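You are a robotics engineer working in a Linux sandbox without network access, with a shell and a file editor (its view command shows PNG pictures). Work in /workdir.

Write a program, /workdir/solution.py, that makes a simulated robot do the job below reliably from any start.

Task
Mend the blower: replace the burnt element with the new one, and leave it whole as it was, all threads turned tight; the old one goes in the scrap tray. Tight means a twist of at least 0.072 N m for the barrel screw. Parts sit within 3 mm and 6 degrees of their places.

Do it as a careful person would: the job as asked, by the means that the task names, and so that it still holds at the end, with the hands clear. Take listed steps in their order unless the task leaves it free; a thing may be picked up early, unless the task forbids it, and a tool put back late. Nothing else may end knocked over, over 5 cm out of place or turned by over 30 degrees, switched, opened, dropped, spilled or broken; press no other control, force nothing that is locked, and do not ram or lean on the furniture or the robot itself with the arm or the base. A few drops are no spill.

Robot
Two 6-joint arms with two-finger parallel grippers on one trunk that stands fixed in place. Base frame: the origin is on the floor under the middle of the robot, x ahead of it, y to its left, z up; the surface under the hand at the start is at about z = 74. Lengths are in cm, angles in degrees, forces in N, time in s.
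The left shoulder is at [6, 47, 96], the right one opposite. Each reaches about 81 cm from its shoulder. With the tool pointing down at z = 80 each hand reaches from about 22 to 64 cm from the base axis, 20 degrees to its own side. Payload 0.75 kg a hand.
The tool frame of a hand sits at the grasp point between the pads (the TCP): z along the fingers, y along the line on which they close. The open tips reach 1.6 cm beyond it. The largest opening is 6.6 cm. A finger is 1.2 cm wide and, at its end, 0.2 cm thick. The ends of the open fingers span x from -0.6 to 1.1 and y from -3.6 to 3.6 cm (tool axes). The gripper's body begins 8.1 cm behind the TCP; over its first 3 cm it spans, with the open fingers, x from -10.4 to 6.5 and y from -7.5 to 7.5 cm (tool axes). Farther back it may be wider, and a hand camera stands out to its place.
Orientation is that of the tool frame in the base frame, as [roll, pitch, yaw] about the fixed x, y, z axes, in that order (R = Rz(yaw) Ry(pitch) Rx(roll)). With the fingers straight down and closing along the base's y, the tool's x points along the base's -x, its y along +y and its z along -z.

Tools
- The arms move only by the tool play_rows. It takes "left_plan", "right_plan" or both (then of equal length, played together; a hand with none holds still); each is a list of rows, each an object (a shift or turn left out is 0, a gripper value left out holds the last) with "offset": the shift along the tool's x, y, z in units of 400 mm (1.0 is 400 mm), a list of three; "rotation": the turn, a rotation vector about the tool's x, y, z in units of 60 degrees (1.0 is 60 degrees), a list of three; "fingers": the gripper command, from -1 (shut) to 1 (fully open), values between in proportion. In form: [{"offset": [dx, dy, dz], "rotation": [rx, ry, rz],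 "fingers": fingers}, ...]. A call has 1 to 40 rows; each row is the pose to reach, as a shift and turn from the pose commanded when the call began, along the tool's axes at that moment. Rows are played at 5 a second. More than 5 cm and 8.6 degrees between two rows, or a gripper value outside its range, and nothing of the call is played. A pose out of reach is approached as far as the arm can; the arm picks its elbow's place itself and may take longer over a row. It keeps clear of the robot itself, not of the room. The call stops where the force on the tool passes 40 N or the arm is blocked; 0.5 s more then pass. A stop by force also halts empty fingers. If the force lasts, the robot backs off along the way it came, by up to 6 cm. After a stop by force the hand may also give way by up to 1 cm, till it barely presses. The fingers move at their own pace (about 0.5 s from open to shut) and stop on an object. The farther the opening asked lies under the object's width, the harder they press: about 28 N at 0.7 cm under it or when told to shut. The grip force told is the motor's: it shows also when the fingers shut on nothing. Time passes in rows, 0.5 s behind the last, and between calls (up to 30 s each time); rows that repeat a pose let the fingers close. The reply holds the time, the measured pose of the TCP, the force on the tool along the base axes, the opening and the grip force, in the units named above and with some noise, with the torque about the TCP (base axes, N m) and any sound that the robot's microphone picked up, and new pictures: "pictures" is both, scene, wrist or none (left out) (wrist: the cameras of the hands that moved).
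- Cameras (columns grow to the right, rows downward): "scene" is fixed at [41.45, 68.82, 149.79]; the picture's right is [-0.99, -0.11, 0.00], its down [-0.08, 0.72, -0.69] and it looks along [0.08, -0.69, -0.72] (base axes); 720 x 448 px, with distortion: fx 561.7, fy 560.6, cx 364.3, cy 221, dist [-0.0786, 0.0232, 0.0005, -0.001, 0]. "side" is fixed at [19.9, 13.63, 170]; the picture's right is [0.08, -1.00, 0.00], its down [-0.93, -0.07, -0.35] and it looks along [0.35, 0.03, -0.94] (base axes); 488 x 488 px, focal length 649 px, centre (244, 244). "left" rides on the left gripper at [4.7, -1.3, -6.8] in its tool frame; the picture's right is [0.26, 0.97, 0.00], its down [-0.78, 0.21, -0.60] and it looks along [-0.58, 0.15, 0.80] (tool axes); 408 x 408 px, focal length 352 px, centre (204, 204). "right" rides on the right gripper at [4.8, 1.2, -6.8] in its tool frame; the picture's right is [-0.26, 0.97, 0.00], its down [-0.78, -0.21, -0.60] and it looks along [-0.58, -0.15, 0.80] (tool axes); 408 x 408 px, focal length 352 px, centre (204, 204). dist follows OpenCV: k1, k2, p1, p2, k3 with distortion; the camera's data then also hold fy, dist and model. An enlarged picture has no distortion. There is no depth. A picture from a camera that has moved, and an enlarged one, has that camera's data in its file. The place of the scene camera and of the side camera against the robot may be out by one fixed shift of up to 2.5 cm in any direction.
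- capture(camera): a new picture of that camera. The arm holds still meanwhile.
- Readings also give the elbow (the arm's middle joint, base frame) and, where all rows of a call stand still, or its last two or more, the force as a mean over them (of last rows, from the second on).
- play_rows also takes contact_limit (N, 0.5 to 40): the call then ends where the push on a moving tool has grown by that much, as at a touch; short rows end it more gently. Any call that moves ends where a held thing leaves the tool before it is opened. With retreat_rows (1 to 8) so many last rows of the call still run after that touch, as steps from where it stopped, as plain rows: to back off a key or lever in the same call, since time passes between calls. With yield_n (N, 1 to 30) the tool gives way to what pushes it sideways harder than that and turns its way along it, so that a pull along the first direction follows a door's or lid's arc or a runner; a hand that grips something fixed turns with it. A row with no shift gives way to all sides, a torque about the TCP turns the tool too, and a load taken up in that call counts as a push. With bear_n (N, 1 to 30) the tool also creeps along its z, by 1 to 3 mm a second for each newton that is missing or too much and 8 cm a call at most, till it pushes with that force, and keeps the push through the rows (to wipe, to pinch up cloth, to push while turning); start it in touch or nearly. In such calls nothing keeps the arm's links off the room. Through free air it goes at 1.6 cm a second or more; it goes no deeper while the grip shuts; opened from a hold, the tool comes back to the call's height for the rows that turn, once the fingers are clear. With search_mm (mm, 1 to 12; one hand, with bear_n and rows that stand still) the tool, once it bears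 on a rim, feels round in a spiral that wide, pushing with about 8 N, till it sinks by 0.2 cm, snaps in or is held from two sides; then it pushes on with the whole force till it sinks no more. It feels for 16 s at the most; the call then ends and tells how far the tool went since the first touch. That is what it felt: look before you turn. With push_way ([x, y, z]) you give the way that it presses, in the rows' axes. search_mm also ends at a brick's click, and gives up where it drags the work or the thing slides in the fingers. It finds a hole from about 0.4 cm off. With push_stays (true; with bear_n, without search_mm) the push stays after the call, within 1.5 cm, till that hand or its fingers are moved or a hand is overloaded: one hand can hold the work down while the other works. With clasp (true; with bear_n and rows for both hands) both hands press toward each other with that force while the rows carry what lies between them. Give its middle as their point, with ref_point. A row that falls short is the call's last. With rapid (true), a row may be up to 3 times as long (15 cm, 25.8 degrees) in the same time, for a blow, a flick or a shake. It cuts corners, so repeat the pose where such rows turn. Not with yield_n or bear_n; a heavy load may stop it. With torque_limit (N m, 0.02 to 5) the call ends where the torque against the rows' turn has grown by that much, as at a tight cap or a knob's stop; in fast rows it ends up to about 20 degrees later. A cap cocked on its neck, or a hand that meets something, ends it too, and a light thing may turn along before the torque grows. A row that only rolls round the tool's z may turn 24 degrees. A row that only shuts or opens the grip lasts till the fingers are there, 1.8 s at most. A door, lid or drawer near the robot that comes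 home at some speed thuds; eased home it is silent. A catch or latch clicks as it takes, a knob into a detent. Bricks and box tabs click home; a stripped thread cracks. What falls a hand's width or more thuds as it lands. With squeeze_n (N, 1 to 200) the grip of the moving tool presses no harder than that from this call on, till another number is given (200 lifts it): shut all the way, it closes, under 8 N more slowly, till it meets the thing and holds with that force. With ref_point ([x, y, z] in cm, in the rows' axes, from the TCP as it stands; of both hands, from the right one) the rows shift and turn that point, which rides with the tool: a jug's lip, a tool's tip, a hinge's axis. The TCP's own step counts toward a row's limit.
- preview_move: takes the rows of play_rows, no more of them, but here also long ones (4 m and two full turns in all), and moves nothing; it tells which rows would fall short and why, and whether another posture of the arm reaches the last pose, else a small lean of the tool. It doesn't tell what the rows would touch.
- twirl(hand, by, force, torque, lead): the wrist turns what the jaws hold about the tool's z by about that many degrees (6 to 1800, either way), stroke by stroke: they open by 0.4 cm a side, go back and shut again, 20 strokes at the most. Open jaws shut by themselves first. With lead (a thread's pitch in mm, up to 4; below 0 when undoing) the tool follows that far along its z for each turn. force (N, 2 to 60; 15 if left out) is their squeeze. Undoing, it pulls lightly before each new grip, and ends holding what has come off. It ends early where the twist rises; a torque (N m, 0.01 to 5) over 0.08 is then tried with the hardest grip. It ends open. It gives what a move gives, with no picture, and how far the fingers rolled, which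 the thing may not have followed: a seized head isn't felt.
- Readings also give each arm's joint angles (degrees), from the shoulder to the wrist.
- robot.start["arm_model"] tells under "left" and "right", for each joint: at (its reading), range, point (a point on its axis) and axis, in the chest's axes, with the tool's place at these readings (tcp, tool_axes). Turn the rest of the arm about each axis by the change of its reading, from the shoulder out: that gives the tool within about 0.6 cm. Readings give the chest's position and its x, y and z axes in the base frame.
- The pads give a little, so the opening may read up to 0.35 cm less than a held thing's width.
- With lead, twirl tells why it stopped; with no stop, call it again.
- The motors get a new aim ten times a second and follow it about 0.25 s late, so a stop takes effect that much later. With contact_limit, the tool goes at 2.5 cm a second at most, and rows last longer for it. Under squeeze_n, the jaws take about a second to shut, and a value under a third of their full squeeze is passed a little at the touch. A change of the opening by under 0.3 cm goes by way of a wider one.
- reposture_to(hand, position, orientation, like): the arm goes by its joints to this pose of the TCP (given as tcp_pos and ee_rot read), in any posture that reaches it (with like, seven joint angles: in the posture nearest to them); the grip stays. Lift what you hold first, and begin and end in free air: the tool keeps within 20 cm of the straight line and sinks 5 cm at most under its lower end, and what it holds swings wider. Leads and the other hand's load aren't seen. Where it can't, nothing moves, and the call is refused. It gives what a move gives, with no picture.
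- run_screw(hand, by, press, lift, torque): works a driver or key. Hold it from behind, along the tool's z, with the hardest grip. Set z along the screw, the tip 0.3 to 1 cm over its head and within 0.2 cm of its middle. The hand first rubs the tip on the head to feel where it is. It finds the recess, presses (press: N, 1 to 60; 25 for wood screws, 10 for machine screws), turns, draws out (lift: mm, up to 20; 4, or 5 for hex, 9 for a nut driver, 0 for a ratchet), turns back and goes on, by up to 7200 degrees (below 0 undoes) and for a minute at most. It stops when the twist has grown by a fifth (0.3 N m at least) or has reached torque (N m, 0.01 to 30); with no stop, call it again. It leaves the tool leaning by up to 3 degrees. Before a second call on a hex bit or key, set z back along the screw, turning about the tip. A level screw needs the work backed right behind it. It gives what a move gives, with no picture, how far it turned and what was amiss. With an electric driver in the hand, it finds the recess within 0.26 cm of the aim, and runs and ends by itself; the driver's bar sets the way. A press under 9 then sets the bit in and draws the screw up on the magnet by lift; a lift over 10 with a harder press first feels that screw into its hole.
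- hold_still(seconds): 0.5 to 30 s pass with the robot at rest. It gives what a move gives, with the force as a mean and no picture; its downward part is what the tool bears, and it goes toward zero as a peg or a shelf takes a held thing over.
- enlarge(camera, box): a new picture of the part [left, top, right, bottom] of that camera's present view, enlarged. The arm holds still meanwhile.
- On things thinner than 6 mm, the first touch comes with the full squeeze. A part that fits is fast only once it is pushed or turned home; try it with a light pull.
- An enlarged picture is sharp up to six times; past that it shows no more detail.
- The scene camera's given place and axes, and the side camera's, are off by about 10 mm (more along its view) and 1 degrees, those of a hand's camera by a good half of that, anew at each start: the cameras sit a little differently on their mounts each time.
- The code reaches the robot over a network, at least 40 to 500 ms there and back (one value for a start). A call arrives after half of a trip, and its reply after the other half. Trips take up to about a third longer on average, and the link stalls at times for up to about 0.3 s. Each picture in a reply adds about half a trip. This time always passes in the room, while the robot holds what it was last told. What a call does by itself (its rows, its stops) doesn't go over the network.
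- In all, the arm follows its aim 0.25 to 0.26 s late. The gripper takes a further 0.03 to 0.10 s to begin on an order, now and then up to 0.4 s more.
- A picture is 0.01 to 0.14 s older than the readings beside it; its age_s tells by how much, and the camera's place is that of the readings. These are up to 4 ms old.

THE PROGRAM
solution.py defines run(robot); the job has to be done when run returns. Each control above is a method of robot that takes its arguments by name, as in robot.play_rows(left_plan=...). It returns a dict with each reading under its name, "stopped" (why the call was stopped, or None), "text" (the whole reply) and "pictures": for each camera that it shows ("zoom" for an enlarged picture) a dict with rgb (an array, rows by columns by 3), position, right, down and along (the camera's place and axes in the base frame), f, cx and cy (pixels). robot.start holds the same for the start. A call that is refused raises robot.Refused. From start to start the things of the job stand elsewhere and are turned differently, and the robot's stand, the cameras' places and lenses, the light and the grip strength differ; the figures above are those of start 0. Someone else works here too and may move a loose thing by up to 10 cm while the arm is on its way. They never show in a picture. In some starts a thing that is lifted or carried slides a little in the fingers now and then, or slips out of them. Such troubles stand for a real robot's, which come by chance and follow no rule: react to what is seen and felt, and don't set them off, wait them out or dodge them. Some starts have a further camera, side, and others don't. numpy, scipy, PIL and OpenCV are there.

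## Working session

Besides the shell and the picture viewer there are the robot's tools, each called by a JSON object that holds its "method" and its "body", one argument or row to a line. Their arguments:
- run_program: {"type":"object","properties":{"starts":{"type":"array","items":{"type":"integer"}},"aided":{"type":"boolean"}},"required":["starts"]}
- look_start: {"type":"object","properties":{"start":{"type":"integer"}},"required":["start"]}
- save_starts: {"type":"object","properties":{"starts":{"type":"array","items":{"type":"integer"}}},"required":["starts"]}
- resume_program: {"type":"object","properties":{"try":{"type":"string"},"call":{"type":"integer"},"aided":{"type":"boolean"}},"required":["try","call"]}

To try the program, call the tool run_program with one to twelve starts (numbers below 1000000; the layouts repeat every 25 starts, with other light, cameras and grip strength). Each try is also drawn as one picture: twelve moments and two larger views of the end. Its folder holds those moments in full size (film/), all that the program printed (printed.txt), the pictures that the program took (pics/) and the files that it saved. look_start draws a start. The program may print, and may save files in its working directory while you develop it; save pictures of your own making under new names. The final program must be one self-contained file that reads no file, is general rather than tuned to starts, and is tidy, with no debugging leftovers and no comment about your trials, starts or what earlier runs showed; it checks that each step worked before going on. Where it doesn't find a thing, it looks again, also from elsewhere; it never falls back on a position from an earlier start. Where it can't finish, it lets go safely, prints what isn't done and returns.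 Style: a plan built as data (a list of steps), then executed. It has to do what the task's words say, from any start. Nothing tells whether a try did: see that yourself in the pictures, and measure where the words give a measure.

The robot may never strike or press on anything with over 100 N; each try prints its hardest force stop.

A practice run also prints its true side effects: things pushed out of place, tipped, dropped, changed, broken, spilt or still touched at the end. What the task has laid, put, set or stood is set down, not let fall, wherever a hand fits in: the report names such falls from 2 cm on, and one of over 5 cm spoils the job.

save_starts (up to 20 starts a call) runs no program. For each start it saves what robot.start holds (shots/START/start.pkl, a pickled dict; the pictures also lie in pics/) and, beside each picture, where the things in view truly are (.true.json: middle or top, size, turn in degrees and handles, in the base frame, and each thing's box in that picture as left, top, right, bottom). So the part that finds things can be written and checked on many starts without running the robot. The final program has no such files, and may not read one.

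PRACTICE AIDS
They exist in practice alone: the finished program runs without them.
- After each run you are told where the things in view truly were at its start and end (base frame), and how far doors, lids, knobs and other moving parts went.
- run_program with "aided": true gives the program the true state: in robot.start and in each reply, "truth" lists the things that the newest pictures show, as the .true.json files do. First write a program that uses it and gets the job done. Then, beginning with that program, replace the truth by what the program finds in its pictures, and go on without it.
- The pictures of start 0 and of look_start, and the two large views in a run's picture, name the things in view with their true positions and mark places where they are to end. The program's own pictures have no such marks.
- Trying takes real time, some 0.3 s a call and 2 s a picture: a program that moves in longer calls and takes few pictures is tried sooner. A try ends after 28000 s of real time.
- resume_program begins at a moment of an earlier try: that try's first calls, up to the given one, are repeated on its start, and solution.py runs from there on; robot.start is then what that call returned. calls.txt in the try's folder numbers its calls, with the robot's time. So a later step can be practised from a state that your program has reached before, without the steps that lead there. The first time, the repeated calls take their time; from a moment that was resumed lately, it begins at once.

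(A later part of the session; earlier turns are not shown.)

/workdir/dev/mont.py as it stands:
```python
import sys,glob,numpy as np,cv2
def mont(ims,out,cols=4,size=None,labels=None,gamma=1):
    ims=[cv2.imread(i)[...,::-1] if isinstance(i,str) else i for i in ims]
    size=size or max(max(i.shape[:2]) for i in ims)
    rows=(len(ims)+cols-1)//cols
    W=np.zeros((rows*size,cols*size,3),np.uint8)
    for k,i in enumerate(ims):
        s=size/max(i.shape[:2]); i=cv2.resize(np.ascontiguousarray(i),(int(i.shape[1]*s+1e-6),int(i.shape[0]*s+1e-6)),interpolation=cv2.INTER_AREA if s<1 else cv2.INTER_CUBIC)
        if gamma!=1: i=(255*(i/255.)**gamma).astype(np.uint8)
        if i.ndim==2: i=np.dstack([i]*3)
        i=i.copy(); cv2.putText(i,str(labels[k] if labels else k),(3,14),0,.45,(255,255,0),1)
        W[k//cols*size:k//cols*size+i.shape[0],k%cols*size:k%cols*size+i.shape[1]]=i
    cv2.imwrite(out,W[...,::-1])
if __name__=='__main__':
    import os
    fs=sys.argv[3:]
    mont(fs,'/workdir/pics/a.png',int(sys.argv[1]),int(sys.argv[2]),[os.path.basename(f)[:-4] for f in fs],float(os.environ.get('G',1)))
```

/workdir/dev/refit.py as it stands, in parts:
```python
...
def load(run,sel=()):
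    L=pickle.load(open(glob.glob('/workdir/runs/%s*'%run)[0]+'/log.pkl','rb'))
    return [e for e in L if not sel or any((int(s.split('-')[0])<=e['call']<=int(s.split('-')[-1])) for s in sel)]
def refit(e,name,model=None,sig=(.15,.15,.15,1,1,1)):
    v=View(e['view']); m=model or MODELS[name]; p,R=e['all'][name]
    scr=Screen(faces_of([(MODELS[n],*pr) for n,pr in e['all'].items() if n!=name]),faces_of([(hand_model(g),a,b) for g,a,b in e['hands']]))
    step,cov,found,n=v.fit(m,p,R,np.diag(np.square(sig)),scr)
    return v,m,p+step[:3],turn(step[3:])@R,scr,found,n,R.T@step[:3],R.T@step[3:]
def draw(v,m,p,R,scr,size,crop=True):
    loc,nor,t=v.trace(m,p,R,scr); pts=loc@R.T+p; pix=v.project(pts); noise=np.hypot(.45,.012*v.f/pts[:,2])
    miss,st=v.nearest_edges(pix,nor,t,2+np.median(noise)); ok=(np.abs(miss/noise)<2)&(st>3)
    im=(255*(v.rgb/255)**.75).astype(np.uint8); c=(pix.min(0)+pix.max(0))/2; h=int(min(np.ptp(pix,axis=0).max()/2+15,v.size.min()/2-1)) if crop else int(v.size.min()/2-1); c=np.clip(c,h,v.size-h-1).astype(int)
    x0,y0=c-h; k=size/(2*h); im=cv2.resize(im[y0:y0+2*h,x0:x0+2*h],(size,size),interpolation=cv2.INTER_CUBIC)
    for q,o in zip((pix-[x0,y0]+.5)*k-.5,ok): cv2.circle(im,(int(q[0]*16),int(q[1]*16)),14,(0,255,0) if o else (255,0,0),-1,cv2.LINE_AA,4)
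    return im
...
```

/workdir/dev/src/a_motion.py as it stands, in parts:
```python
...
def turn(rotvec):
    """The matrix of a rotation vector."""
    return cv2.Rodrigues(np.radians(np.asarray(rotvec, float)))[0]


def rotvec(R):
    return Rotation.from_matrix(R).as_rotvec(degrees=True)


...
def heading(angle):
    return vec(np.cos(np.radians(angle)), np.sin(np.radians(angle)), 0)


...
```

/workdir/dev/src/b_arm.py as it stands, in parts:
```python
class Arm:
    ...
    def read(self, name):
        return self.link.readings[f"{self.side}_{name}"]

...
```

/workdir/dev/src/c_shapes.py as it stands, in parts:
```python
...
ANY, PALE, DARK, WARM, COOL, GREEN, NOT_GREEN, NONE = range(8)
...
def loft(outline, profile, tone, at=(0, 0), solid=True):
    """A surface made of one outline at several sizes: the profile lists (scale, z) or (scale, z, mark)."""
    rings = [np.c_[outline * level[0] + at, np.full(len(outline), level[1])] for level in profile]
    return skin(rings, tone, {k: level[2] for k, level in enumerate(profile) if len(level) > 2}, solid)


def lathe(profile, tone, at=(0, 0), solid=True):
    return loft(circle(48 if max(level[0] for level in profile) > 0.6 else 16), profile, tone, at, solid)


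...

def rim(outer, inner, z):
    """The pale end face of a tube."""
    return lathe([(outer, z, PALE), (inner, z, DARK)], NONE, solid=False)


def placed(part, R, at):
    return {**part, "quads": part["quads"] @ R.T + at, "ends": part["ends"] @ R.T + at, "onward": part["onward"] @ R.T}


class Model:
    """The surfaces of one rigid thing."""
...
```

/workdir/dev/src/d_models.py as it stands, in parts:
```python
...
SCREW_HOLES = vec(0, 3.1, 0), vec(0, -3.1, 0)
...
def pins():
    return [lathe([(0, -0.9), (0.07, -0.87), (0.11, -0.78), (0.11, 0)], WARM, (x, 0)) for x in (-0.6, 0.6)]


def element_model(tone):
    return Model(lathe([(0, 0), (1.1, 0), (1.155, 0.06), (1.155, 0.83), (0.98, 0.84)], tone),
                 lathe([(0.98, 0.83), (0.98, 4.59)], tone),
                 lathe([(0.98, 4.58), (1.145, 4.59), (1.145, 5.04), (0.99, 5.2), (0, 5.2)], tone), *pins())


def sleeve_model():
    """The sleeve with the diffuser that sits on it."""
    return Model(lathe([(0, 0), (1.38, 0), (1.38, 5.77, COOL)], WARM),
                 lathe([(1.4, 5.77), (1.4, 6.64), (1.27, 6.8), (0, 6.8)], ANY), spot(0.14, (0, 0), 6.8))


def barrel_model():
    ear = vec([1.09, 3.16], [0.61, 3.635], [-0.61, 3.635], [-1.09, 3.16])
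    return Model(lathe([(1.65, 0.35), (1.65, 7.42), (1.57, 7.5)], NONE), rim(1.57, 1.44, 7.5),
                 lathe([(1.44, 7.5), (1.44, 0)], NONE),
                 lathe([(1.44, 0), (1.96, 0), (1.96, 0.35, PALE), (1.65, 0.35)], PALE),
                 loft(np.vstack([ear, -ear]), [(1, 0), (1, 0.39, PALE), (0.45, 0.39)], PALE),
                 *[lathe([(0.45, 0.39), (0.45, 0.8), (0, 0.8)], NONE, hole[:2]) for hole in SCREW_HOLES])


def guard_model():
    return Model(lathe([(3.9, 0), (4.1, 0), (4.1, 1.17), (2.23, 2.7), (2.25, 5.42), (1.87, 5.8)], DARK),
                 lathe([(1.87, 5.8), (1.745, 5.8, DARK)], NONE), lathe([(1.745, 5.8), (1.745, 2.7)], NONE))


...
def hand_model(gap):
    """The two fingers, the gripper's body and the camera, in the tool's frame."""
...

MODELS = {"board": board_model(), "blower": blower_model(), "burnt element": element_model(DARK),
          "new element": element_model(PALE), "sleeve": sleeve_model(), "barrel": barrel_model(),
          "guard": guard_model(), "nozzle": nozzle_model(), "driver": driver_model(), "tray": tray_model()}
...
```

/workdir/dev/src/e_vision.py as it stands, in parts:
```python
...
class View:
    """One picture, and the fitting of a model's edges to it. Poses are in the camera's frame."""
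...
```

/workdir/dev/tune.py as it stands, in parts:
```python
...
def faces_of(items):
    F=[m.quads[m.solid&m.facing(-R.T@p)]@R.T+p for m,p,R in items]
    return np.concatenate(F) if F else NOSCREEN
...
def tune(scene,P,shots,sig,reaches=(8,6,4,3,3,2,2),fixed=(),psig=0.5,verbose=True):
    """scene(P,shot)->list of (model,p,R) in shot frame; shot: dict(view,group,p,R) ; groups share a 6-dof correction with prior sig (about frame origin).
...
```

View /workdir/pics/b.png

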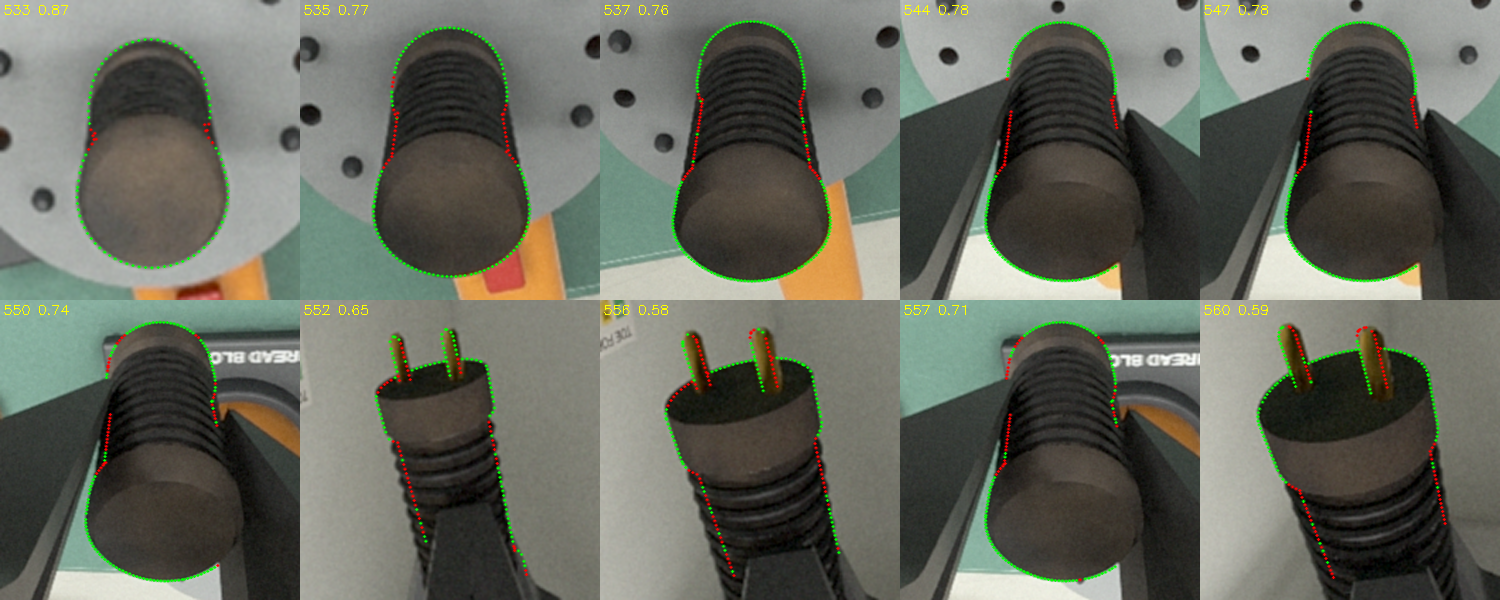

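View /workdir/pics/a.png

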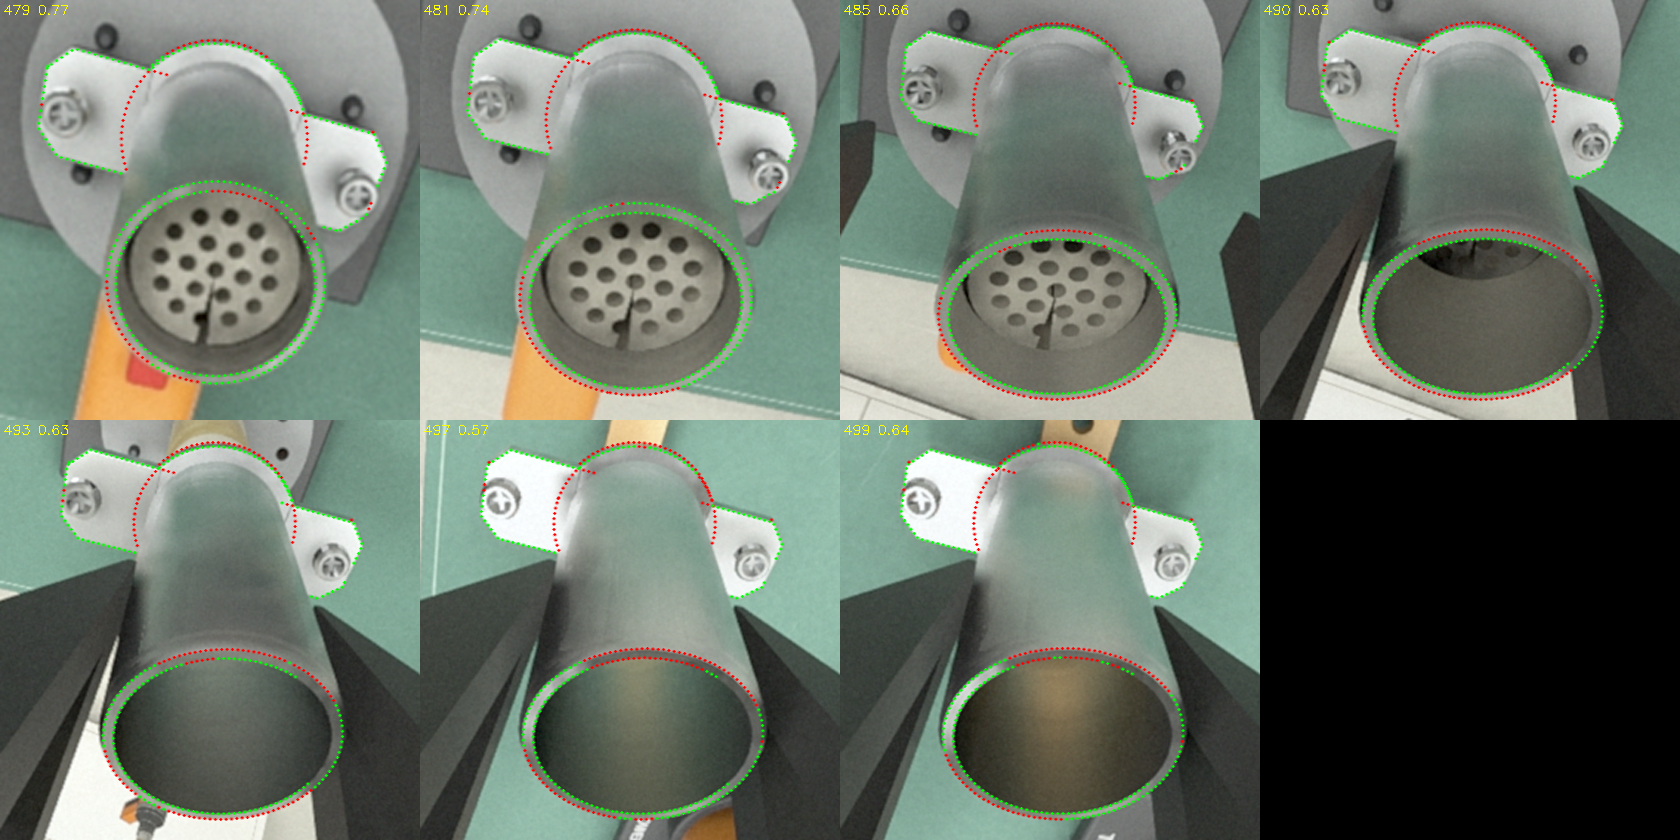

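```bash
cd /workdir; python3 - <<'E'
f='dev/src/d_models.py'; s=open(f).read()
a=s.index("def element_model"); b=s.index("def sleeve_model")
s=s[:a]+'''def element_model(tone, waist):
    return Model(lathe([(0, 0), (1.1, 0), (1.155, 0.06), (1.155, 0.83), (waist, 0.84)], tone),
                 lathe([(waist, 0.83), (waist, 4.59)], tone),
                 lathe([(waist, 4.58), (1.145, 4.59), (1.145, 5.04), (0.99, 5.2), (0, 5.2)], tone), *pins())


'''+s[b:]
s=s.replace("element_model(DARK)","element_model(DARK, 1.08)").replace("element_model(PALE)","element_model(PALE, 0.98)")
a=s.index("def barrel_model"); b=s.index("def guard_model")
s=s[:a]+'''def barrel_model():
    half = np.vstack([[1.96 * heading(angle)[:2] for angle in range(-56, 57, 8)],
                      [(1.09, 3.16), (0.61, 3.635), (-0.61, 3.635), (-1.09, 3.16)]])
    flange = np.vstack([half, -half])
    return Model(lathe([(1.65, 0.35), (1.65, 7.3)], NONE), lathe([(1.44, 7.5), (1.44, 0)], NONE),
                 lathe([(1.65, 7.3), (1.65, 7.42), (1.57, 7.5), (1.44, 7.5, DARK)], ANY),
                 loft(flange, [(1, 0), (1, 0.38)], NONE), loft(flange, [(1, 0.38, PALE), (0.45, 0.38)], NONE),
                 *[lathe([(0.45, 0.39), (0.45, 0.8), (0, 0.8)], NONE, hole[:2]) for hole in SCREW_HOLES])


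'''+s[b:]
open(f,'w').write(s)
f='dev/src/c_shapes.py'; s=open(f).read()
a=s.index("def rim("); b=s.index("def placed")
s=s[:a]+s[b:]
open(f,'w').write(s)
E
python3 dev/refit.py 062 "burnt element" 5 300 533-560 | cut -c1-40;  python3 dev/refit.py 062 barrel 4 420 479-499| cut -c1-40; python3 dev/refit.py 054 guard 4 400 75-102; cp pics/a.png pics/b.png;  python3 dev/refit.py 054 nozzle 4 400 44-74
```

```text
533 0.98 107 [ 0.01 -0.   -0.01] [-0.02 
535 0.83 156 [ 0.   -0.   -0.01] [0.02 0
537 0.76 206 [-0.01  0.    0.01] [ 0.06 
544 0.98 135 [ 0.   -0.   -0.03] [0.18 0
547 0.96 136 [ 0.01 -0.   -0.04] [0.23 0
550 0.90 137 [ 0.   -0.   -0.02] [ 0.1  
552 0.87 142 [ 0.   -0.08 -0.38] [ 0.61 
556 0.73 179 [ 0.01 -0.05 -0.35] [0.95 0
557 0.84 137 [-0.  0. -0.] [ 0.11  0.34 
560 0.68 202 [-0.05 -0.09 -0.46] [1.38 0
479 0.90 269 [ 0.01  0.   -0.04] [0.   0
481 0.98 348 [ 0.01  0.   -0.02] [0.02 0
485 0.96 412 [-0.   -0.   -0.01] [-0.03 
490 0.99 352 [-0. -0.  0.] [-0.04  0.01 
493 0.97 352 [ 0. -0. -0.] [-0.04  0.02 
497 0.88 355 [-0.   -0.01  0.08] [ 0.07 
499 0.91 354 [-0.01 -0.    0.08] [ 0.2  
78 0.98 163 [ 0.   -0.    0.02] [-0.06 -0.03  0.07]
80 0.94 179 [-0.   -0.    0.01] [-0.03 -0.02  0.05]
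82 0.83 200 [0.01 0.   0.  ] [-0.01 -0.06  0.02]
87 0.74 248 [-0.02 -0.01  0.1 ] [0.06 3.1  0.15]
90 0.72 244 [-0.01 -0.01  0.01] [-0.3   0.02  0.13]
93 0.62 256 [-0.    0.01 -0.03] [ 0.28  0.99 -0.05]
96 0.69 252 [-0.    0.01 -0.02] [0.15 0.69 0.17]
46 0.63 189 [-0.03 -0.01  0.05] [-0.47  0.7  -0.02]
48 0.70 275 [0.01 0.   0.02] [ 0.22 -0.45 -0.02]
50 0.73 354 [-0.02  0.01  0.01] [0.34 0.79 0.01]
61 0.71 314 [ 0.   -0.01 -0.01] [0.03 0.05 0.01]
64 0.71 314 [ 0.   -0.   -0.01] [ 0.02  0.   -0.03]
67 0.75 312 [ 0.02 -0.01 -0.  ] [-0.35 -1.06  0.05]
69 0.77 312 [-0. -0. -0.] [-0.02  0.03  0.03]
```

View /workdir/pics/b.png

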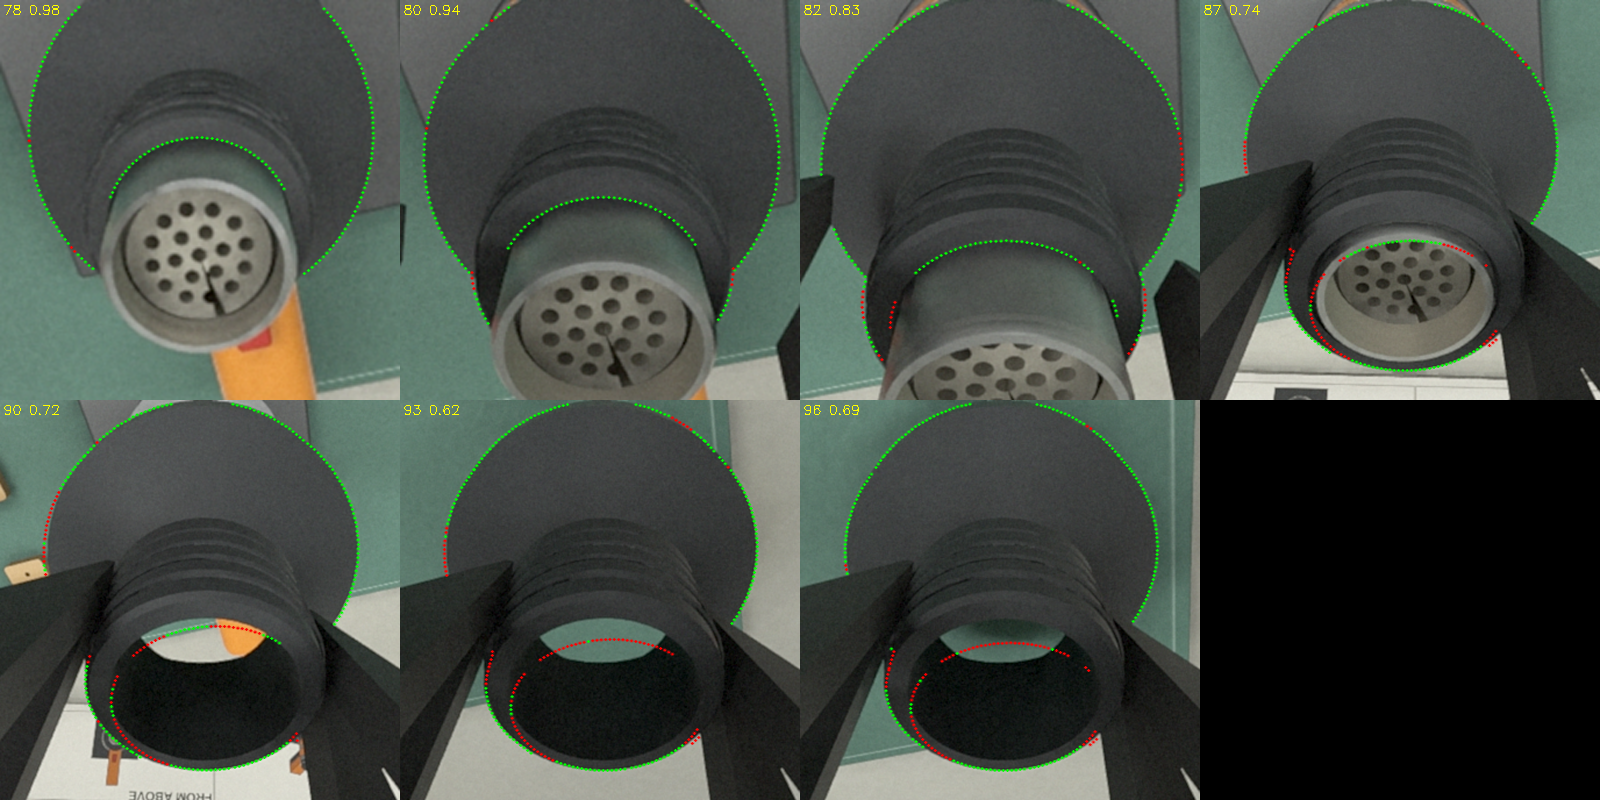

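View /workdir/pics/a.png

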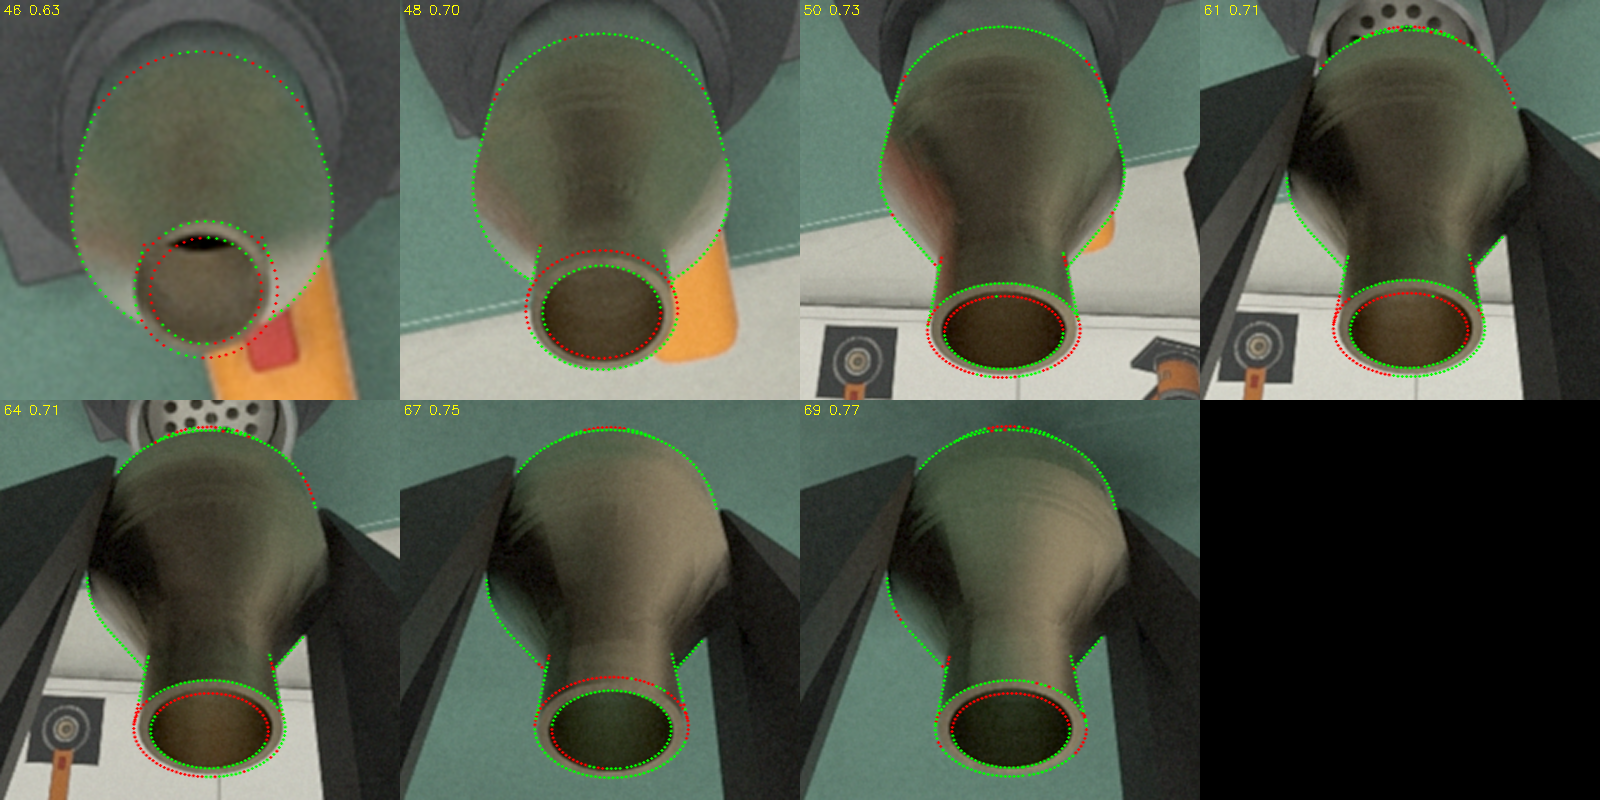

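```bash
cd /workdir; cat dev/t_drv3.py; cat dev/pm.py | head -40; cat dev/tune.py
```

```text
exec(open('/workdir/dev/pm.py').read())
US=[0,.08,.3,.7,1.55,2.8,4.2,5.7,6.9,7.68,8.3,9.1,9.6,9.9,10.08]
P={**{'d%d'%k:r for k,r in enumerate([.5,.9,1.25,1.55,1.63,1.62,1.61,1.58,1.39,1.255,1.21,1.31,1.28,1.15,.9])},'du1':1.55,'du2':7.68,'due':10.08,'dn':2.3,'da':.91,'dsr':.29,'dsh':18.9,'dtr':.29,'dtu':19.9,'du0':0,'dtip':20.4,'dte':.06,
   'x':0,'y':0,'z':0,'rx':0,'ry':-.4,'rz':-.5}
def driver(P):
    u=list(US); u[0]=P['du0']; u[4]=P['du1']; u[9]=P['du2']; u[14]=P['due']; pr=[(P['d%d'%k],x-9) for k,x in enumerate(u)]; o=squircle(P['dn'],P['da'])
    return Model(loft(o,[(0,pr[0][1])]+pr[:4]+[pr[4]+(COOL,)],WARM),loft(o,pr[4:9]+[pr[9]+(WARM,)],NOT_GREEN),loft(o,pr[9:]+[(0,P['due']-9)],WARM),
      lathe([(P['dsr'],P['due']-9),(P['dsr'],P['dsh']-9,DARK)],NONE),lathe([(P['dsr'],P['dsh']-9),(P['dtr'],P['dtu']-9),(P['dte'],P['dtip']-9),(0,P['dtip']-9)],DARK))
def scene(P,s): return [(driver(P),vec(P['x'],P['y'],P['z']),turn([P['rx']*5,P['ry']*5,P['rz']*20]))]
if __name__=='__main__':
    shots=[]
    for e in pickle.load(open('runs/052_start0/log.pkl','rb')):
        if 48<=e['call']<=74:
            p,R=e['all']['driver']
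            shots.append(dict(view=View(e['view']),call=e['call'],group={58:57,62:61}.get(e['call'],e['call']),p=p,R=R,key=1,screen=faces_of([(hand_model(g),a,b) for g,a,b in e['hands']])))
    sig=vec(.12,.12,.2,.2,.2,.2)
    tune(scene,P,[s for s in shots],sig,reaches=(20,12,8,5),fixed=[k for k in P if k not in 'x y z rx ry rz'.split()],psig=1)
    tune(scene,P,shots,sig,reaches=(6,5,4,3,2),fixed=['dtip','du0'],psig=.2)
    pickle.dump(P,open('dev/drv3.pkl','wb'))
    for s in shots: print(s['call'],s['R0'].T@(s['p']-s['p0']),s['R0'].T@rotvec(s['R']@s['R0'].T))
    mont([overlay(s['view'],at(s,scene(P,s)),crop=[0],pad=8) for s in shots],'pics/a.png',4,480)
exec(open('/workdir/dev/tune.py').read())
I3=np.eye(3); O=np.zeros(3)
PB=dict(mx=-1.5,my=0,ml=34,mw=84,b1x=6.5,b2x=-1.5,by=-16,bs=3.4,bh=1,bc=.3,bhr=.16,barx=-11.5,bary=17.5,barl=7,barw=1.8,barh=1,barhr=.25,bary2=2)
def board(P):
    S=[loft(oblong(P['ml'],P['mw']),[(1,0,GREEN),(0,0)],NONE,(P['mx'],P['my']),solid=False)]
    for x in (P['b1x'],P['b2x']):
        S+=[loft(oblong(P['bs'],P['bs'],P['bc']),[(0,0),(1,0),(1,P['bh']),(0,P['bh'])],WARM,(x,P['by']))]+[spot(P['bhr'],(x+d,P['by']),P['bh']) for d in(-.6,.6)]
    S+=[loft(oblong(P['barw'],P['barl'],P['bc']),[(0,0),(1,0),(1,P['barh']),(0,P['barh'])],WARM,(P['barx'],P['bary']))]+[spot(P['barhr'],(P['barx'],P['bary']+d*P['bary2']),P['barh']) for d in(-1,1)]
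    return Model(*S)
PL=dict(sx=0,sl=13,sw=14,sz=-8.7,sc=.2,fr=4.5,fz=-7.3,r=4.1,r0=4.0,rz=-6,band=-1.2,pr=4.1,hw=3.4,hh=4,hz=-4,hx=14,hc=1.,he=.8,hs=.75,hp=0,wx=6.6,wl=2.2,ww=1.2,wz=-1.7,
  gx=1.2,gy=2.75,gr=.24,gh=.4,gt=.12,hy=3.1,hr=.22,pin=.15)
def blower(P):
    S=[loft(oblong(P['sl'],P['sw'],P['sc']),[(0,-9.5),(1,-9.5),(1,P['sz']),(0,P['sz'])],NOT_GREEN,(P['sx'],0)),
       lathe([(P['fr'],P['sz']),(P['fr'],P['fz']),(P['r'],P['fz'])],NONE),
       lathe([(P['r0'],P['fz'],WARM),(P['r'],P['rz']),(P['r'],P['band'],COOL)],WARM),
       lathe([(P['pr'],P['band']),(P['pr'],0),(0,0)],ANY),
       placed(loft(oblong(P['hh'],P['hw'],P['hc']),[(1,4.2),(1,P['hx']-P['he']),(.5+P['hs']/2+.06,P['hx']-P['he']*.3),(P['hs'],P['hx']),(0,P['hx'])],WARM),turn([0,90+P['hp']*10,0]),vec(0,0,P['hz'])),
       loft(oblong(P['wl'],P['ww'],.15),[(0,P['wz']-.4),(1,P['wz']-.4),(1,P['wz']),(0,P['wz'])],NOT_GREEN,(P['wx'],0))]
    for a in(-1,1):
        S+=[spot(P['hr'],(0,a*P['hy']),0),spot(P['pin'],(a*.6,0),0)]
        for b in(-1,1): S+=[lathe([(0,0),(P['gr'],0),(P['gr'],P['gh']*.55),(P['gt'],P['gh']),(0,P['gh'])],DARK,(a*P['gx'],b*P['gy']))]
    return Model(*S)
PG=dict(g_r=4.1,g_z=1.,g_n=2.15,g_nz=2.7,g_t=2.2,g_c=.15,g_i=1.72)
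def guard(P):
    return Model(lathe([(P['g_r']-.2,0),(P['g_r'],0),(P['g_r'],P['g_z']),(P['g_n'],P['g_nz']),(P['g_t'],5.8-P['g_c']),(P['g_t']-P['g_c'],5.8)],DARK),
      lathe([(P['g_t']-P['g_c'],5.8),(P['g_i'],5.8,DARK)],NONE),lathe([(P['g_i'],5.8),(P['g_i'],2.7)],NONE))
PN=dict(n_f=1.47,n_r=1.65,n_z0=.6,n_z1=2.2,n_t=.72,n_z2=3.4,n_o=.72,n_i=.58,n_h=4.4)
def nozzle(P):
    return Model(lathe([(0,0),(P['n_f'],0),(P['n_f'],P['n_z0']),(P['n_r'],P['n_z0']),(P['n_r'],P['n_z1']),(P['n_t'],P['n_z2']),(P['n_o'],P['n_h']-.01),(0,P['n_h']-.01)],WARM),rim(P['n_o'],P['n_i'],P['n_h']))
PA=dict(a_r=1.65,a_i=1.5,a_h=7.5,a_f=1.95,a_ft=.3,a_ex=1.05,a_ey=3.65,a_c=.45,a_et=.3)
def barrel(P):
    x,y,c=P['a_ex'],P['a_ey'],P['a_c']
    ears=vec([x,y-c],[x-c,y],[c-x,y],[-x,y-c]); ears=np.vstack([ears,-ears])
    return Model(lathe([(P['a_r'],P['a_ft']),(P['a_r'],P['a_h'])],NONE),lathe([(P['a_i'],P['a_h']),(P['a_i'],0)],NONE),rim(P['a_r'],P['a_i'],P['a_h']),
       lathe([(P['a_i'],0),(P['a_f'],0),(P['a_f'],P['a_ft'],PALE),(P['a_r'],P['a_ft'])],PALE),loft(ears,[(1,0),(1,P['a_et'],PALE),(0.4,P['a_et'])],PALE),
       *[lathe([(.45,P['a_et']),(.45,.8),(0,.8)],NONE,(0,s*3.1)) for s in(-1,1)])
PS=dict(s_r=1.4,s_z=5.8,s_d=1.42,s_h=6.8,s_c=.2,s_cz=.2,s_hr=.14)
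def sleeve(P):
    return Model(lathe([(0,0),(P['s_r'],0),(P['s_r'],P['s_z'],COOL)],WARM),
       lathe([(P['s_d'],P['s_z']),(P['s_d'],P['s_h']-P['s_cz']),(P['s_d']-P['s_c'],P['s_h']),(0,P['s_h'])],ANY),spot(P['s_hr'],(0,0),P['s_h']))
import sys,json,os
sys.path.insert(0,'/workdir/dev')
exec(open('/workdir/dev/S.py').read())
from mont import mont
def loadpic(f):
    p=json.load(open(f[:-4]+'.json')); p['rgb']=cv2.imread(f)[...,::-1].copy(); return p
COL={ANY:(255,255,0),PALE:(255,255,255),DARK:(0,255,255),WARM:(255,0,0),COOL:(0,0,255),GREEN:(0,255,0),NOT_GREEN:(255,0,255)}
NOSCREEN=np.zeros((0,4,3))
def faces_of(items):
    F=[m.quads[m.solid&m.facing(-R.T@p)]@R.T+p for m,p,R in items]
    return np.concatenate(F) if F else NOSCREEN
def overlay(view,items,scale=2,gamma=.7,crop=None,extra=[],pad=20):
    im=(255*(view.rgb/255)**gamma).astype(np.uint8); P=[];T=[]
    for k,(m,p,R) in enumerate(items):
        loc,n,t=view.trace(m,p,R,Screen(faces_of([x for j,x in enumerate(items) if j!=k]+extra),NOSCREEN),most=700)
        P.append(view.project(loc@R.T+p));T.append(t)
    x0=y0=0
    if crop is not None:
        Q=np.vstack([P[k] for k in crop])
        if len(Q):
            c=(Q.min(0)+Q.max(0))/2;h=int(min(np.ptp(Q,axis=0).max()/2+pad,view.size.min()/2-1)); c=np.clip(c,h,view.size-h-1).astype(int)
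            x0,y0=c-h; im=im[y0:y0+2*h,x0:x0+2*h]; scale=scale*408/(2*h)
    im=cv2.resize(im,None,fx=scale,fy=scale,interpolation=cv2.INTER_CUBIC)
    for p,t in zip(np.vstack(P),np.concatenate(T)):
        q=(p-[x0,y0]+.5)*scale-.5
        cv2.circle(im,(int(q[0]*16),int(q[1]*16)),10,COL[t],-1,cv2.LINE_AA,4)
    return im
def anchor(model,loc):
    a,b=model.ends[:,0],model.ends[:,1]; d=b-a; L=np.maximum((d*d).sum(1),1e-9)
    t=np.clip((loc@d.T-(a*d).sum(1))/L,0,1)
    dist=(loc*loc).sum(1)[:,None]-2*(loc@a.T+t*(loc@d.T))+(a*a).sum(1)+2*t*(a*d).sum(1)+t*t*L
    e=dist.argmin(1); return e,t[np.arange(len(e)),e][:,None]
def lens(v,P):
    if not hasattr(v,'f0'): v.f0,v.c0=v.f,v.centre
    v.f=v.f0*(1+P.get('df',0)/100); v.centre=v.c0+vec(P.get('dcx',0),P.get('dcy',0))*v.f0/352
def tune(scene,P,shots,sig,reaches=(8,6,4,3,3,2,2),fixed=(),psig=0.5,verbose=True):
    """scene(P,shot)->list of (model,p,R) in shot frame; shot: dict(view,group,p,R) ; groups share a 6-dof correction with prior sig (about frame origin).
    Items flagged by a 4th element False are only occluders."""
    names=[k for k in P if k not in fixed]; P0=dict(P); groups=sorted({s['group'] for s in shots}); n=len(names); N=n+6*len(groups)
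    for s in shots: s.setdefault('p0',s['p']); s.setdefault('R0',s['R'])
    for reach in reaches:
        H=np.zeros((N,N));g=np.zeros(N);res=[];cache={}
        for s in shots:
            key=s.get('key')
            if key not in cache or key is None:
                cache[key]=[scene(P,s)]+[scene({**P,k:P[k]+1e-3},s) for k in names]
            S=cache[key]; v=s['view']; lens(v,P); place=lambda it:(it[0],s['p']+s['R']@it[1],s['R']@it[2])
            items=[place(it) for it in S[0]]; gi=n+6*groups.index(s['group']); s['res']=[]
            for k,(m,p,R) in enumerate(items):
                if len(S[0][k])>3: continue
                loc,nor,t=v.trace(m,p,R,Screen(np.concatenate([faces_of([x for j,x in enumerate(items) if j!=k]),s.get('things',NOSCREEN)]),s.get('screen',NOSCREEN)))
                if len(loc)<3: continue
                pts=loc@R.T+p; pix=v.project(pts); miss,st=v.nearest_edges(pix,nor,t,reach)
                w=np.clip((st-1.5)/6,0,1)/(1+(miss/(.6*reach))**2)**2*0.3/.25
                J=np.zeros((len(loc),N)); J[:,gi:gi+6]=np.einsum('ni,nij->nj',nor,v.shifts(pts,s['p']))
                J[:,gi:gi+6]=J[:,gi:gi+6]
                e,u=anchor(m,loc); base=v.project((m.ends[e,0]*(1-u)+m.ends[e,1]*u)@R.T+p)
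                for j in range(n):
                    m2,p2,R2=place(S[1+j][k]); lens(v,{**P,names[j]:P[names[j]]+1e-3})
                    J[:,j]=((v.project((m2.ends[e,0]*(1-u)+m2.ends[e,1]*u)@R2.T+p2)-base)*nor).sum(1)/1e-3
                lens(v,P); idx=np.r_[0:n,gi:gi+6]; Jc=J[:,idx]
                H[np.ix_(idx,idx)]+=(Jc.T*w)@Jc; g[idx]+=(Jc.T*w)@miss; r=np.where(st>3,miss,9); res.append(r); s['res'].append(r)
        for j,k in enumerate(names): H[j,j]+=1/psig**2; g[j]+=(P0[k]-P[k])/psig**2
        for i,G in enumerate(groups):
            s=[s for s in shots if s['group']==G][0]; d=np.r_[s['p0']-s['p'],rotvec(s['R0']@s['R'].T)]; W=np.linalg.inv(sig) if np.ndim(sig)==2 else np.diag(1/np.square(sig))
            H[n+6*i:n+6*i+6,n+6*i:n+6*i+6]+=W; g[n+6*i:n+6*i+6]+=W@d
        d=np.linalg.solve(H,g)
        for j,k in enumerate(names): P[k]+=d[j]
        for s in shots:
            c=d[n+6*groups.index(s['group']):][:6]; s['p']=s['p']+c[:3]; s['R']=turn(c[3:])@s['R']
        r=np.abs(np.concatenate(res))
        if verbose: print(reach,'median %.2f in1 %.2f'%(np.median(r),(r<1).mean()),flush=True)
    sd=np.sqrt(np.diag(np.linalg.inv(H)))
    print(', '.join('%s=%.3f(%.3f)'%(k,P[k],e) for k,e in zip(names,sd)))
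    return P
```

```bash
cd /workdir; cat > dev/t_hand.py <<'E'
exec(open('/workdir/dev/refit.py').read().split("if __name__")[0])
def shots_of(run,name,sel,groups={}):
    out=[]
    for e in load(run,sel):
        if name in [i[0] for i in e['items']]:
            p,R=e['all'][name]
            out.append(dict(view=View(e['view']),call=e['call'],group=e['call'],p=p,R=R,key=1,screen=faces_of([(hand_model(g),a,b) for g,a,b in e['hands']]),things=faces_of([(MODELS[n],*pr) for n,pr in e['all'].items() if n!=name])))
    return out
which=sys.argv[1]
if which=='guard':
    P=dict(r=4.1,z1=1.17,t=2.25,tz=5.55,c=2.08,i=1.92,h=5.8,i2=1.92,z2=2.7)
    def scene(P,s): return [(Model(lathe([(3.9,0),(P['r'],0),(P['r'],P['z1']),(2.23,2.7),(P['t'],P['tz']),(P['c'],P['h']),(P['i'],P['h']),(P['i2'],P['z2']),(3.9,1.0),(3.9,0)],DARK)),ORIGIN,UPRIGHT)]
    S=shots_of('054','guard',['78-82','90-96']); fixed=['h']
    for s in S:
        if s['call']>85: s['R']=s['R']@turn([0,3,0])
    sig=vec(.05,.05,.1,1.5,1.5,1.5)
if which=='nozzle':
    P=dict(f=1.42,z0=.6,r=1.64,z1=2.0,n=.71,z2=3.41,o=.785,i=.61,h=4.4)
    def scene(P,s): return [(Model(lathe([(0,0),(P['f'],0),(P['f'],P['z0']),(P['r'],P['z0']),(P['r'],P['z1']),(P['n'],P['z2']),(P['o'],P['h']-.01),(P['i'],P['h'],DARK),(0,P['h'])],ANY)),ORIGIN,UPRIGHT)]
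    S=shots_of('054','nozzle',['44-74']); fixed=['h']; sig=vec(.05,.05,.1,1,1,1)
tune(scene,P,S,sig,reaches=(12,8,6,4,3,2),fixed=fixed,psig=.25)
for s in S: print(s['call'],s['R0'].T@(s['p']-s['p0']),s['R0'].T@rotvec(s['R']@s['R0'].T))
mont([draw(s['view'],scene(P,s)[0][0],s['p'],s['R'],Screen(s['things'],s['screen']),400) for s in S],'pics/a.png',4,400)
E
python3 dev/t_hand.py guard; cp pics/a.png pics/b.png; python3 dev/t_hand.py nozzle
```

```text
12 median 1.25 in1 0.47
8 median 0.68 in1 0.57
6 median 0.39 in1 0.77
4 median 0.49 in1 0.64
3 median 0.35 in1 0.72
2 median 0.21 in1 0.79
r=4.095(0.017), z1=1.180(0.031), t=2.165(0.013), tz=5.621(0.026), c=1.989(0.023), i=1.662(0.032), i2=1.920(0.250), z2=2.700(0.250)
78 [-0.   -0.    0.02] [-0.2  -0.2   0.08]
80 [-0.    0.    0.01] [-0.1  -0.34 -0.05]
82 [0.   0.   0.01] [-0.06 -0.23 -0.06]
90 [ 0.01  0.03 -0.15] [ 1.08 -3.26  0.04]
93 [ 0.02  0.03 -0.11] [ 0.62 -4.57 -0.04]
96 [ 0.02  0.01 -0.09] [ 0.19 -5.26 -0.04]
12 median 0.80 in1 0.54
8 median 0.44 in1 0.80
6 median 0.43 in1 0.82
4 median 0.35 in1 0.83
3 median 0.26 in1 0.87
2 median 0.19 in1 0.91
f=1.397(0.017), z0=0.574(0.020), r=1.647(0.008), z1=1.970(0.015), n=0.741(0.004), z2=3.398(0.012), o=0.751(0.004), i=0.637(0.003)
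46 [-0.12  0.03  0.1 ] [0.42 1.21 0.29]
48 [ 0.02 -0.    0.02] [ 0.15 -0.17 -0.03]
50 [ 0.02 -0.    0.  ] [ 0.12 -0.05 -0.05]
61 [ 0.03 -0.02 -0.01] [-0.46 -0.75 -0.36]
64 [ 0.04 -0.02 -0.01] [-0.42 -0.82 -0.21]
67 [ 0.03 -0.01  0.  ] [-0.24 -0.93 -0.03]
69 [ 0.03 -0.01  0.  ] [-0.19 -0.86  0.04]
```

View /workdir/pics/b.png

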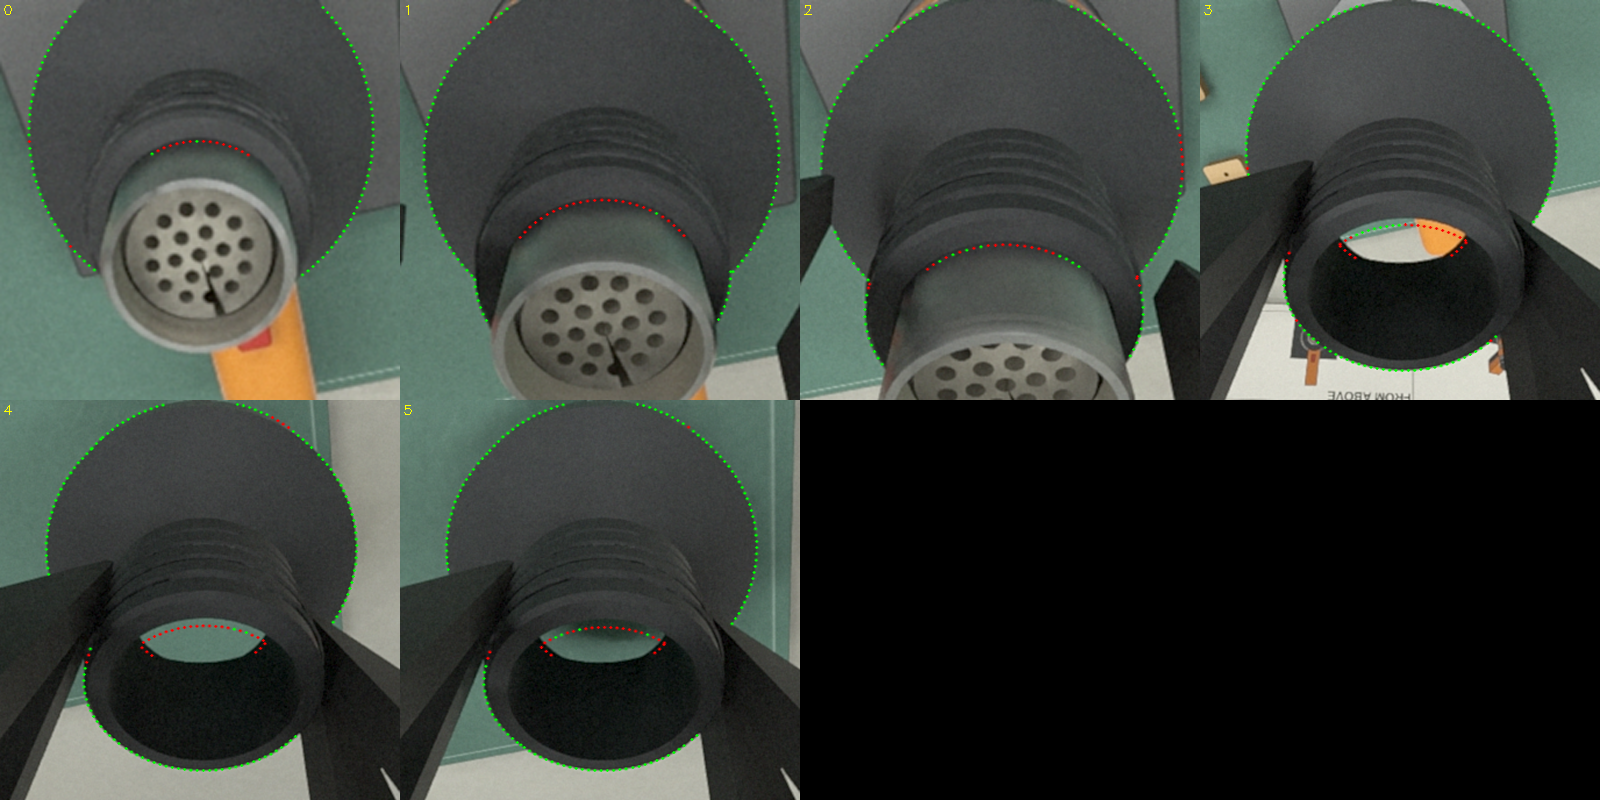

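```bash
cd /workdir; sed -i "s/P=dict(r=4.1,z1=1.17,t=2.25,tz=5.55,c=2.08,i=1.92,h=5.8,i2=1.92,z2=2.7)/P=dict(r=4.1,z1=1.18,t=2.165,tz=5.62,c=1.99,i=1.76,h=5.8,i2=1.76,z2=2.7)/; s/s\['R'\]=s\['R'\]@turn(\[0,3,0\])/s['R']=s['R']@turn([0,-1,0])/; s/fixed=\['h'\]$/fixed=['h','i2']/" dev/t_hand.py; python3 dev/t_hand.py guard
```

```text
12 median 0.73 in1 0.55
8 median 0.34 in1 0.86
6 median 0.31 in1 0.86
4 median 0.30 in1 0.87
3 median 0.29 in1 0.86
2 median 0.25 in1 0.87
r=4.097(0.017), z1=1.150(0.032), t=2.149(0.012), tz=5.636(0.023), c=1.985(0.023), i=1.672(0.023), z2=2.697(0.022)
78 [-0.   -0.    0.04] [-0.16 -0.16  0.02]
80 [-0.01  0.    0.04] [0.07 0.5  0.01]
82 [0.   0.   0.03] [-0.02  0.01  0.04]
90 [ 0.01  0.02 -0.11] [ 0.75 -0.46  0.05]
93 [ 0.03  0.02 -0.07] [ 0.19 -1.97 -0.26]
96 [ 0.01  0.02 -0.12] [ 0.75 -0.25  0.51]
```

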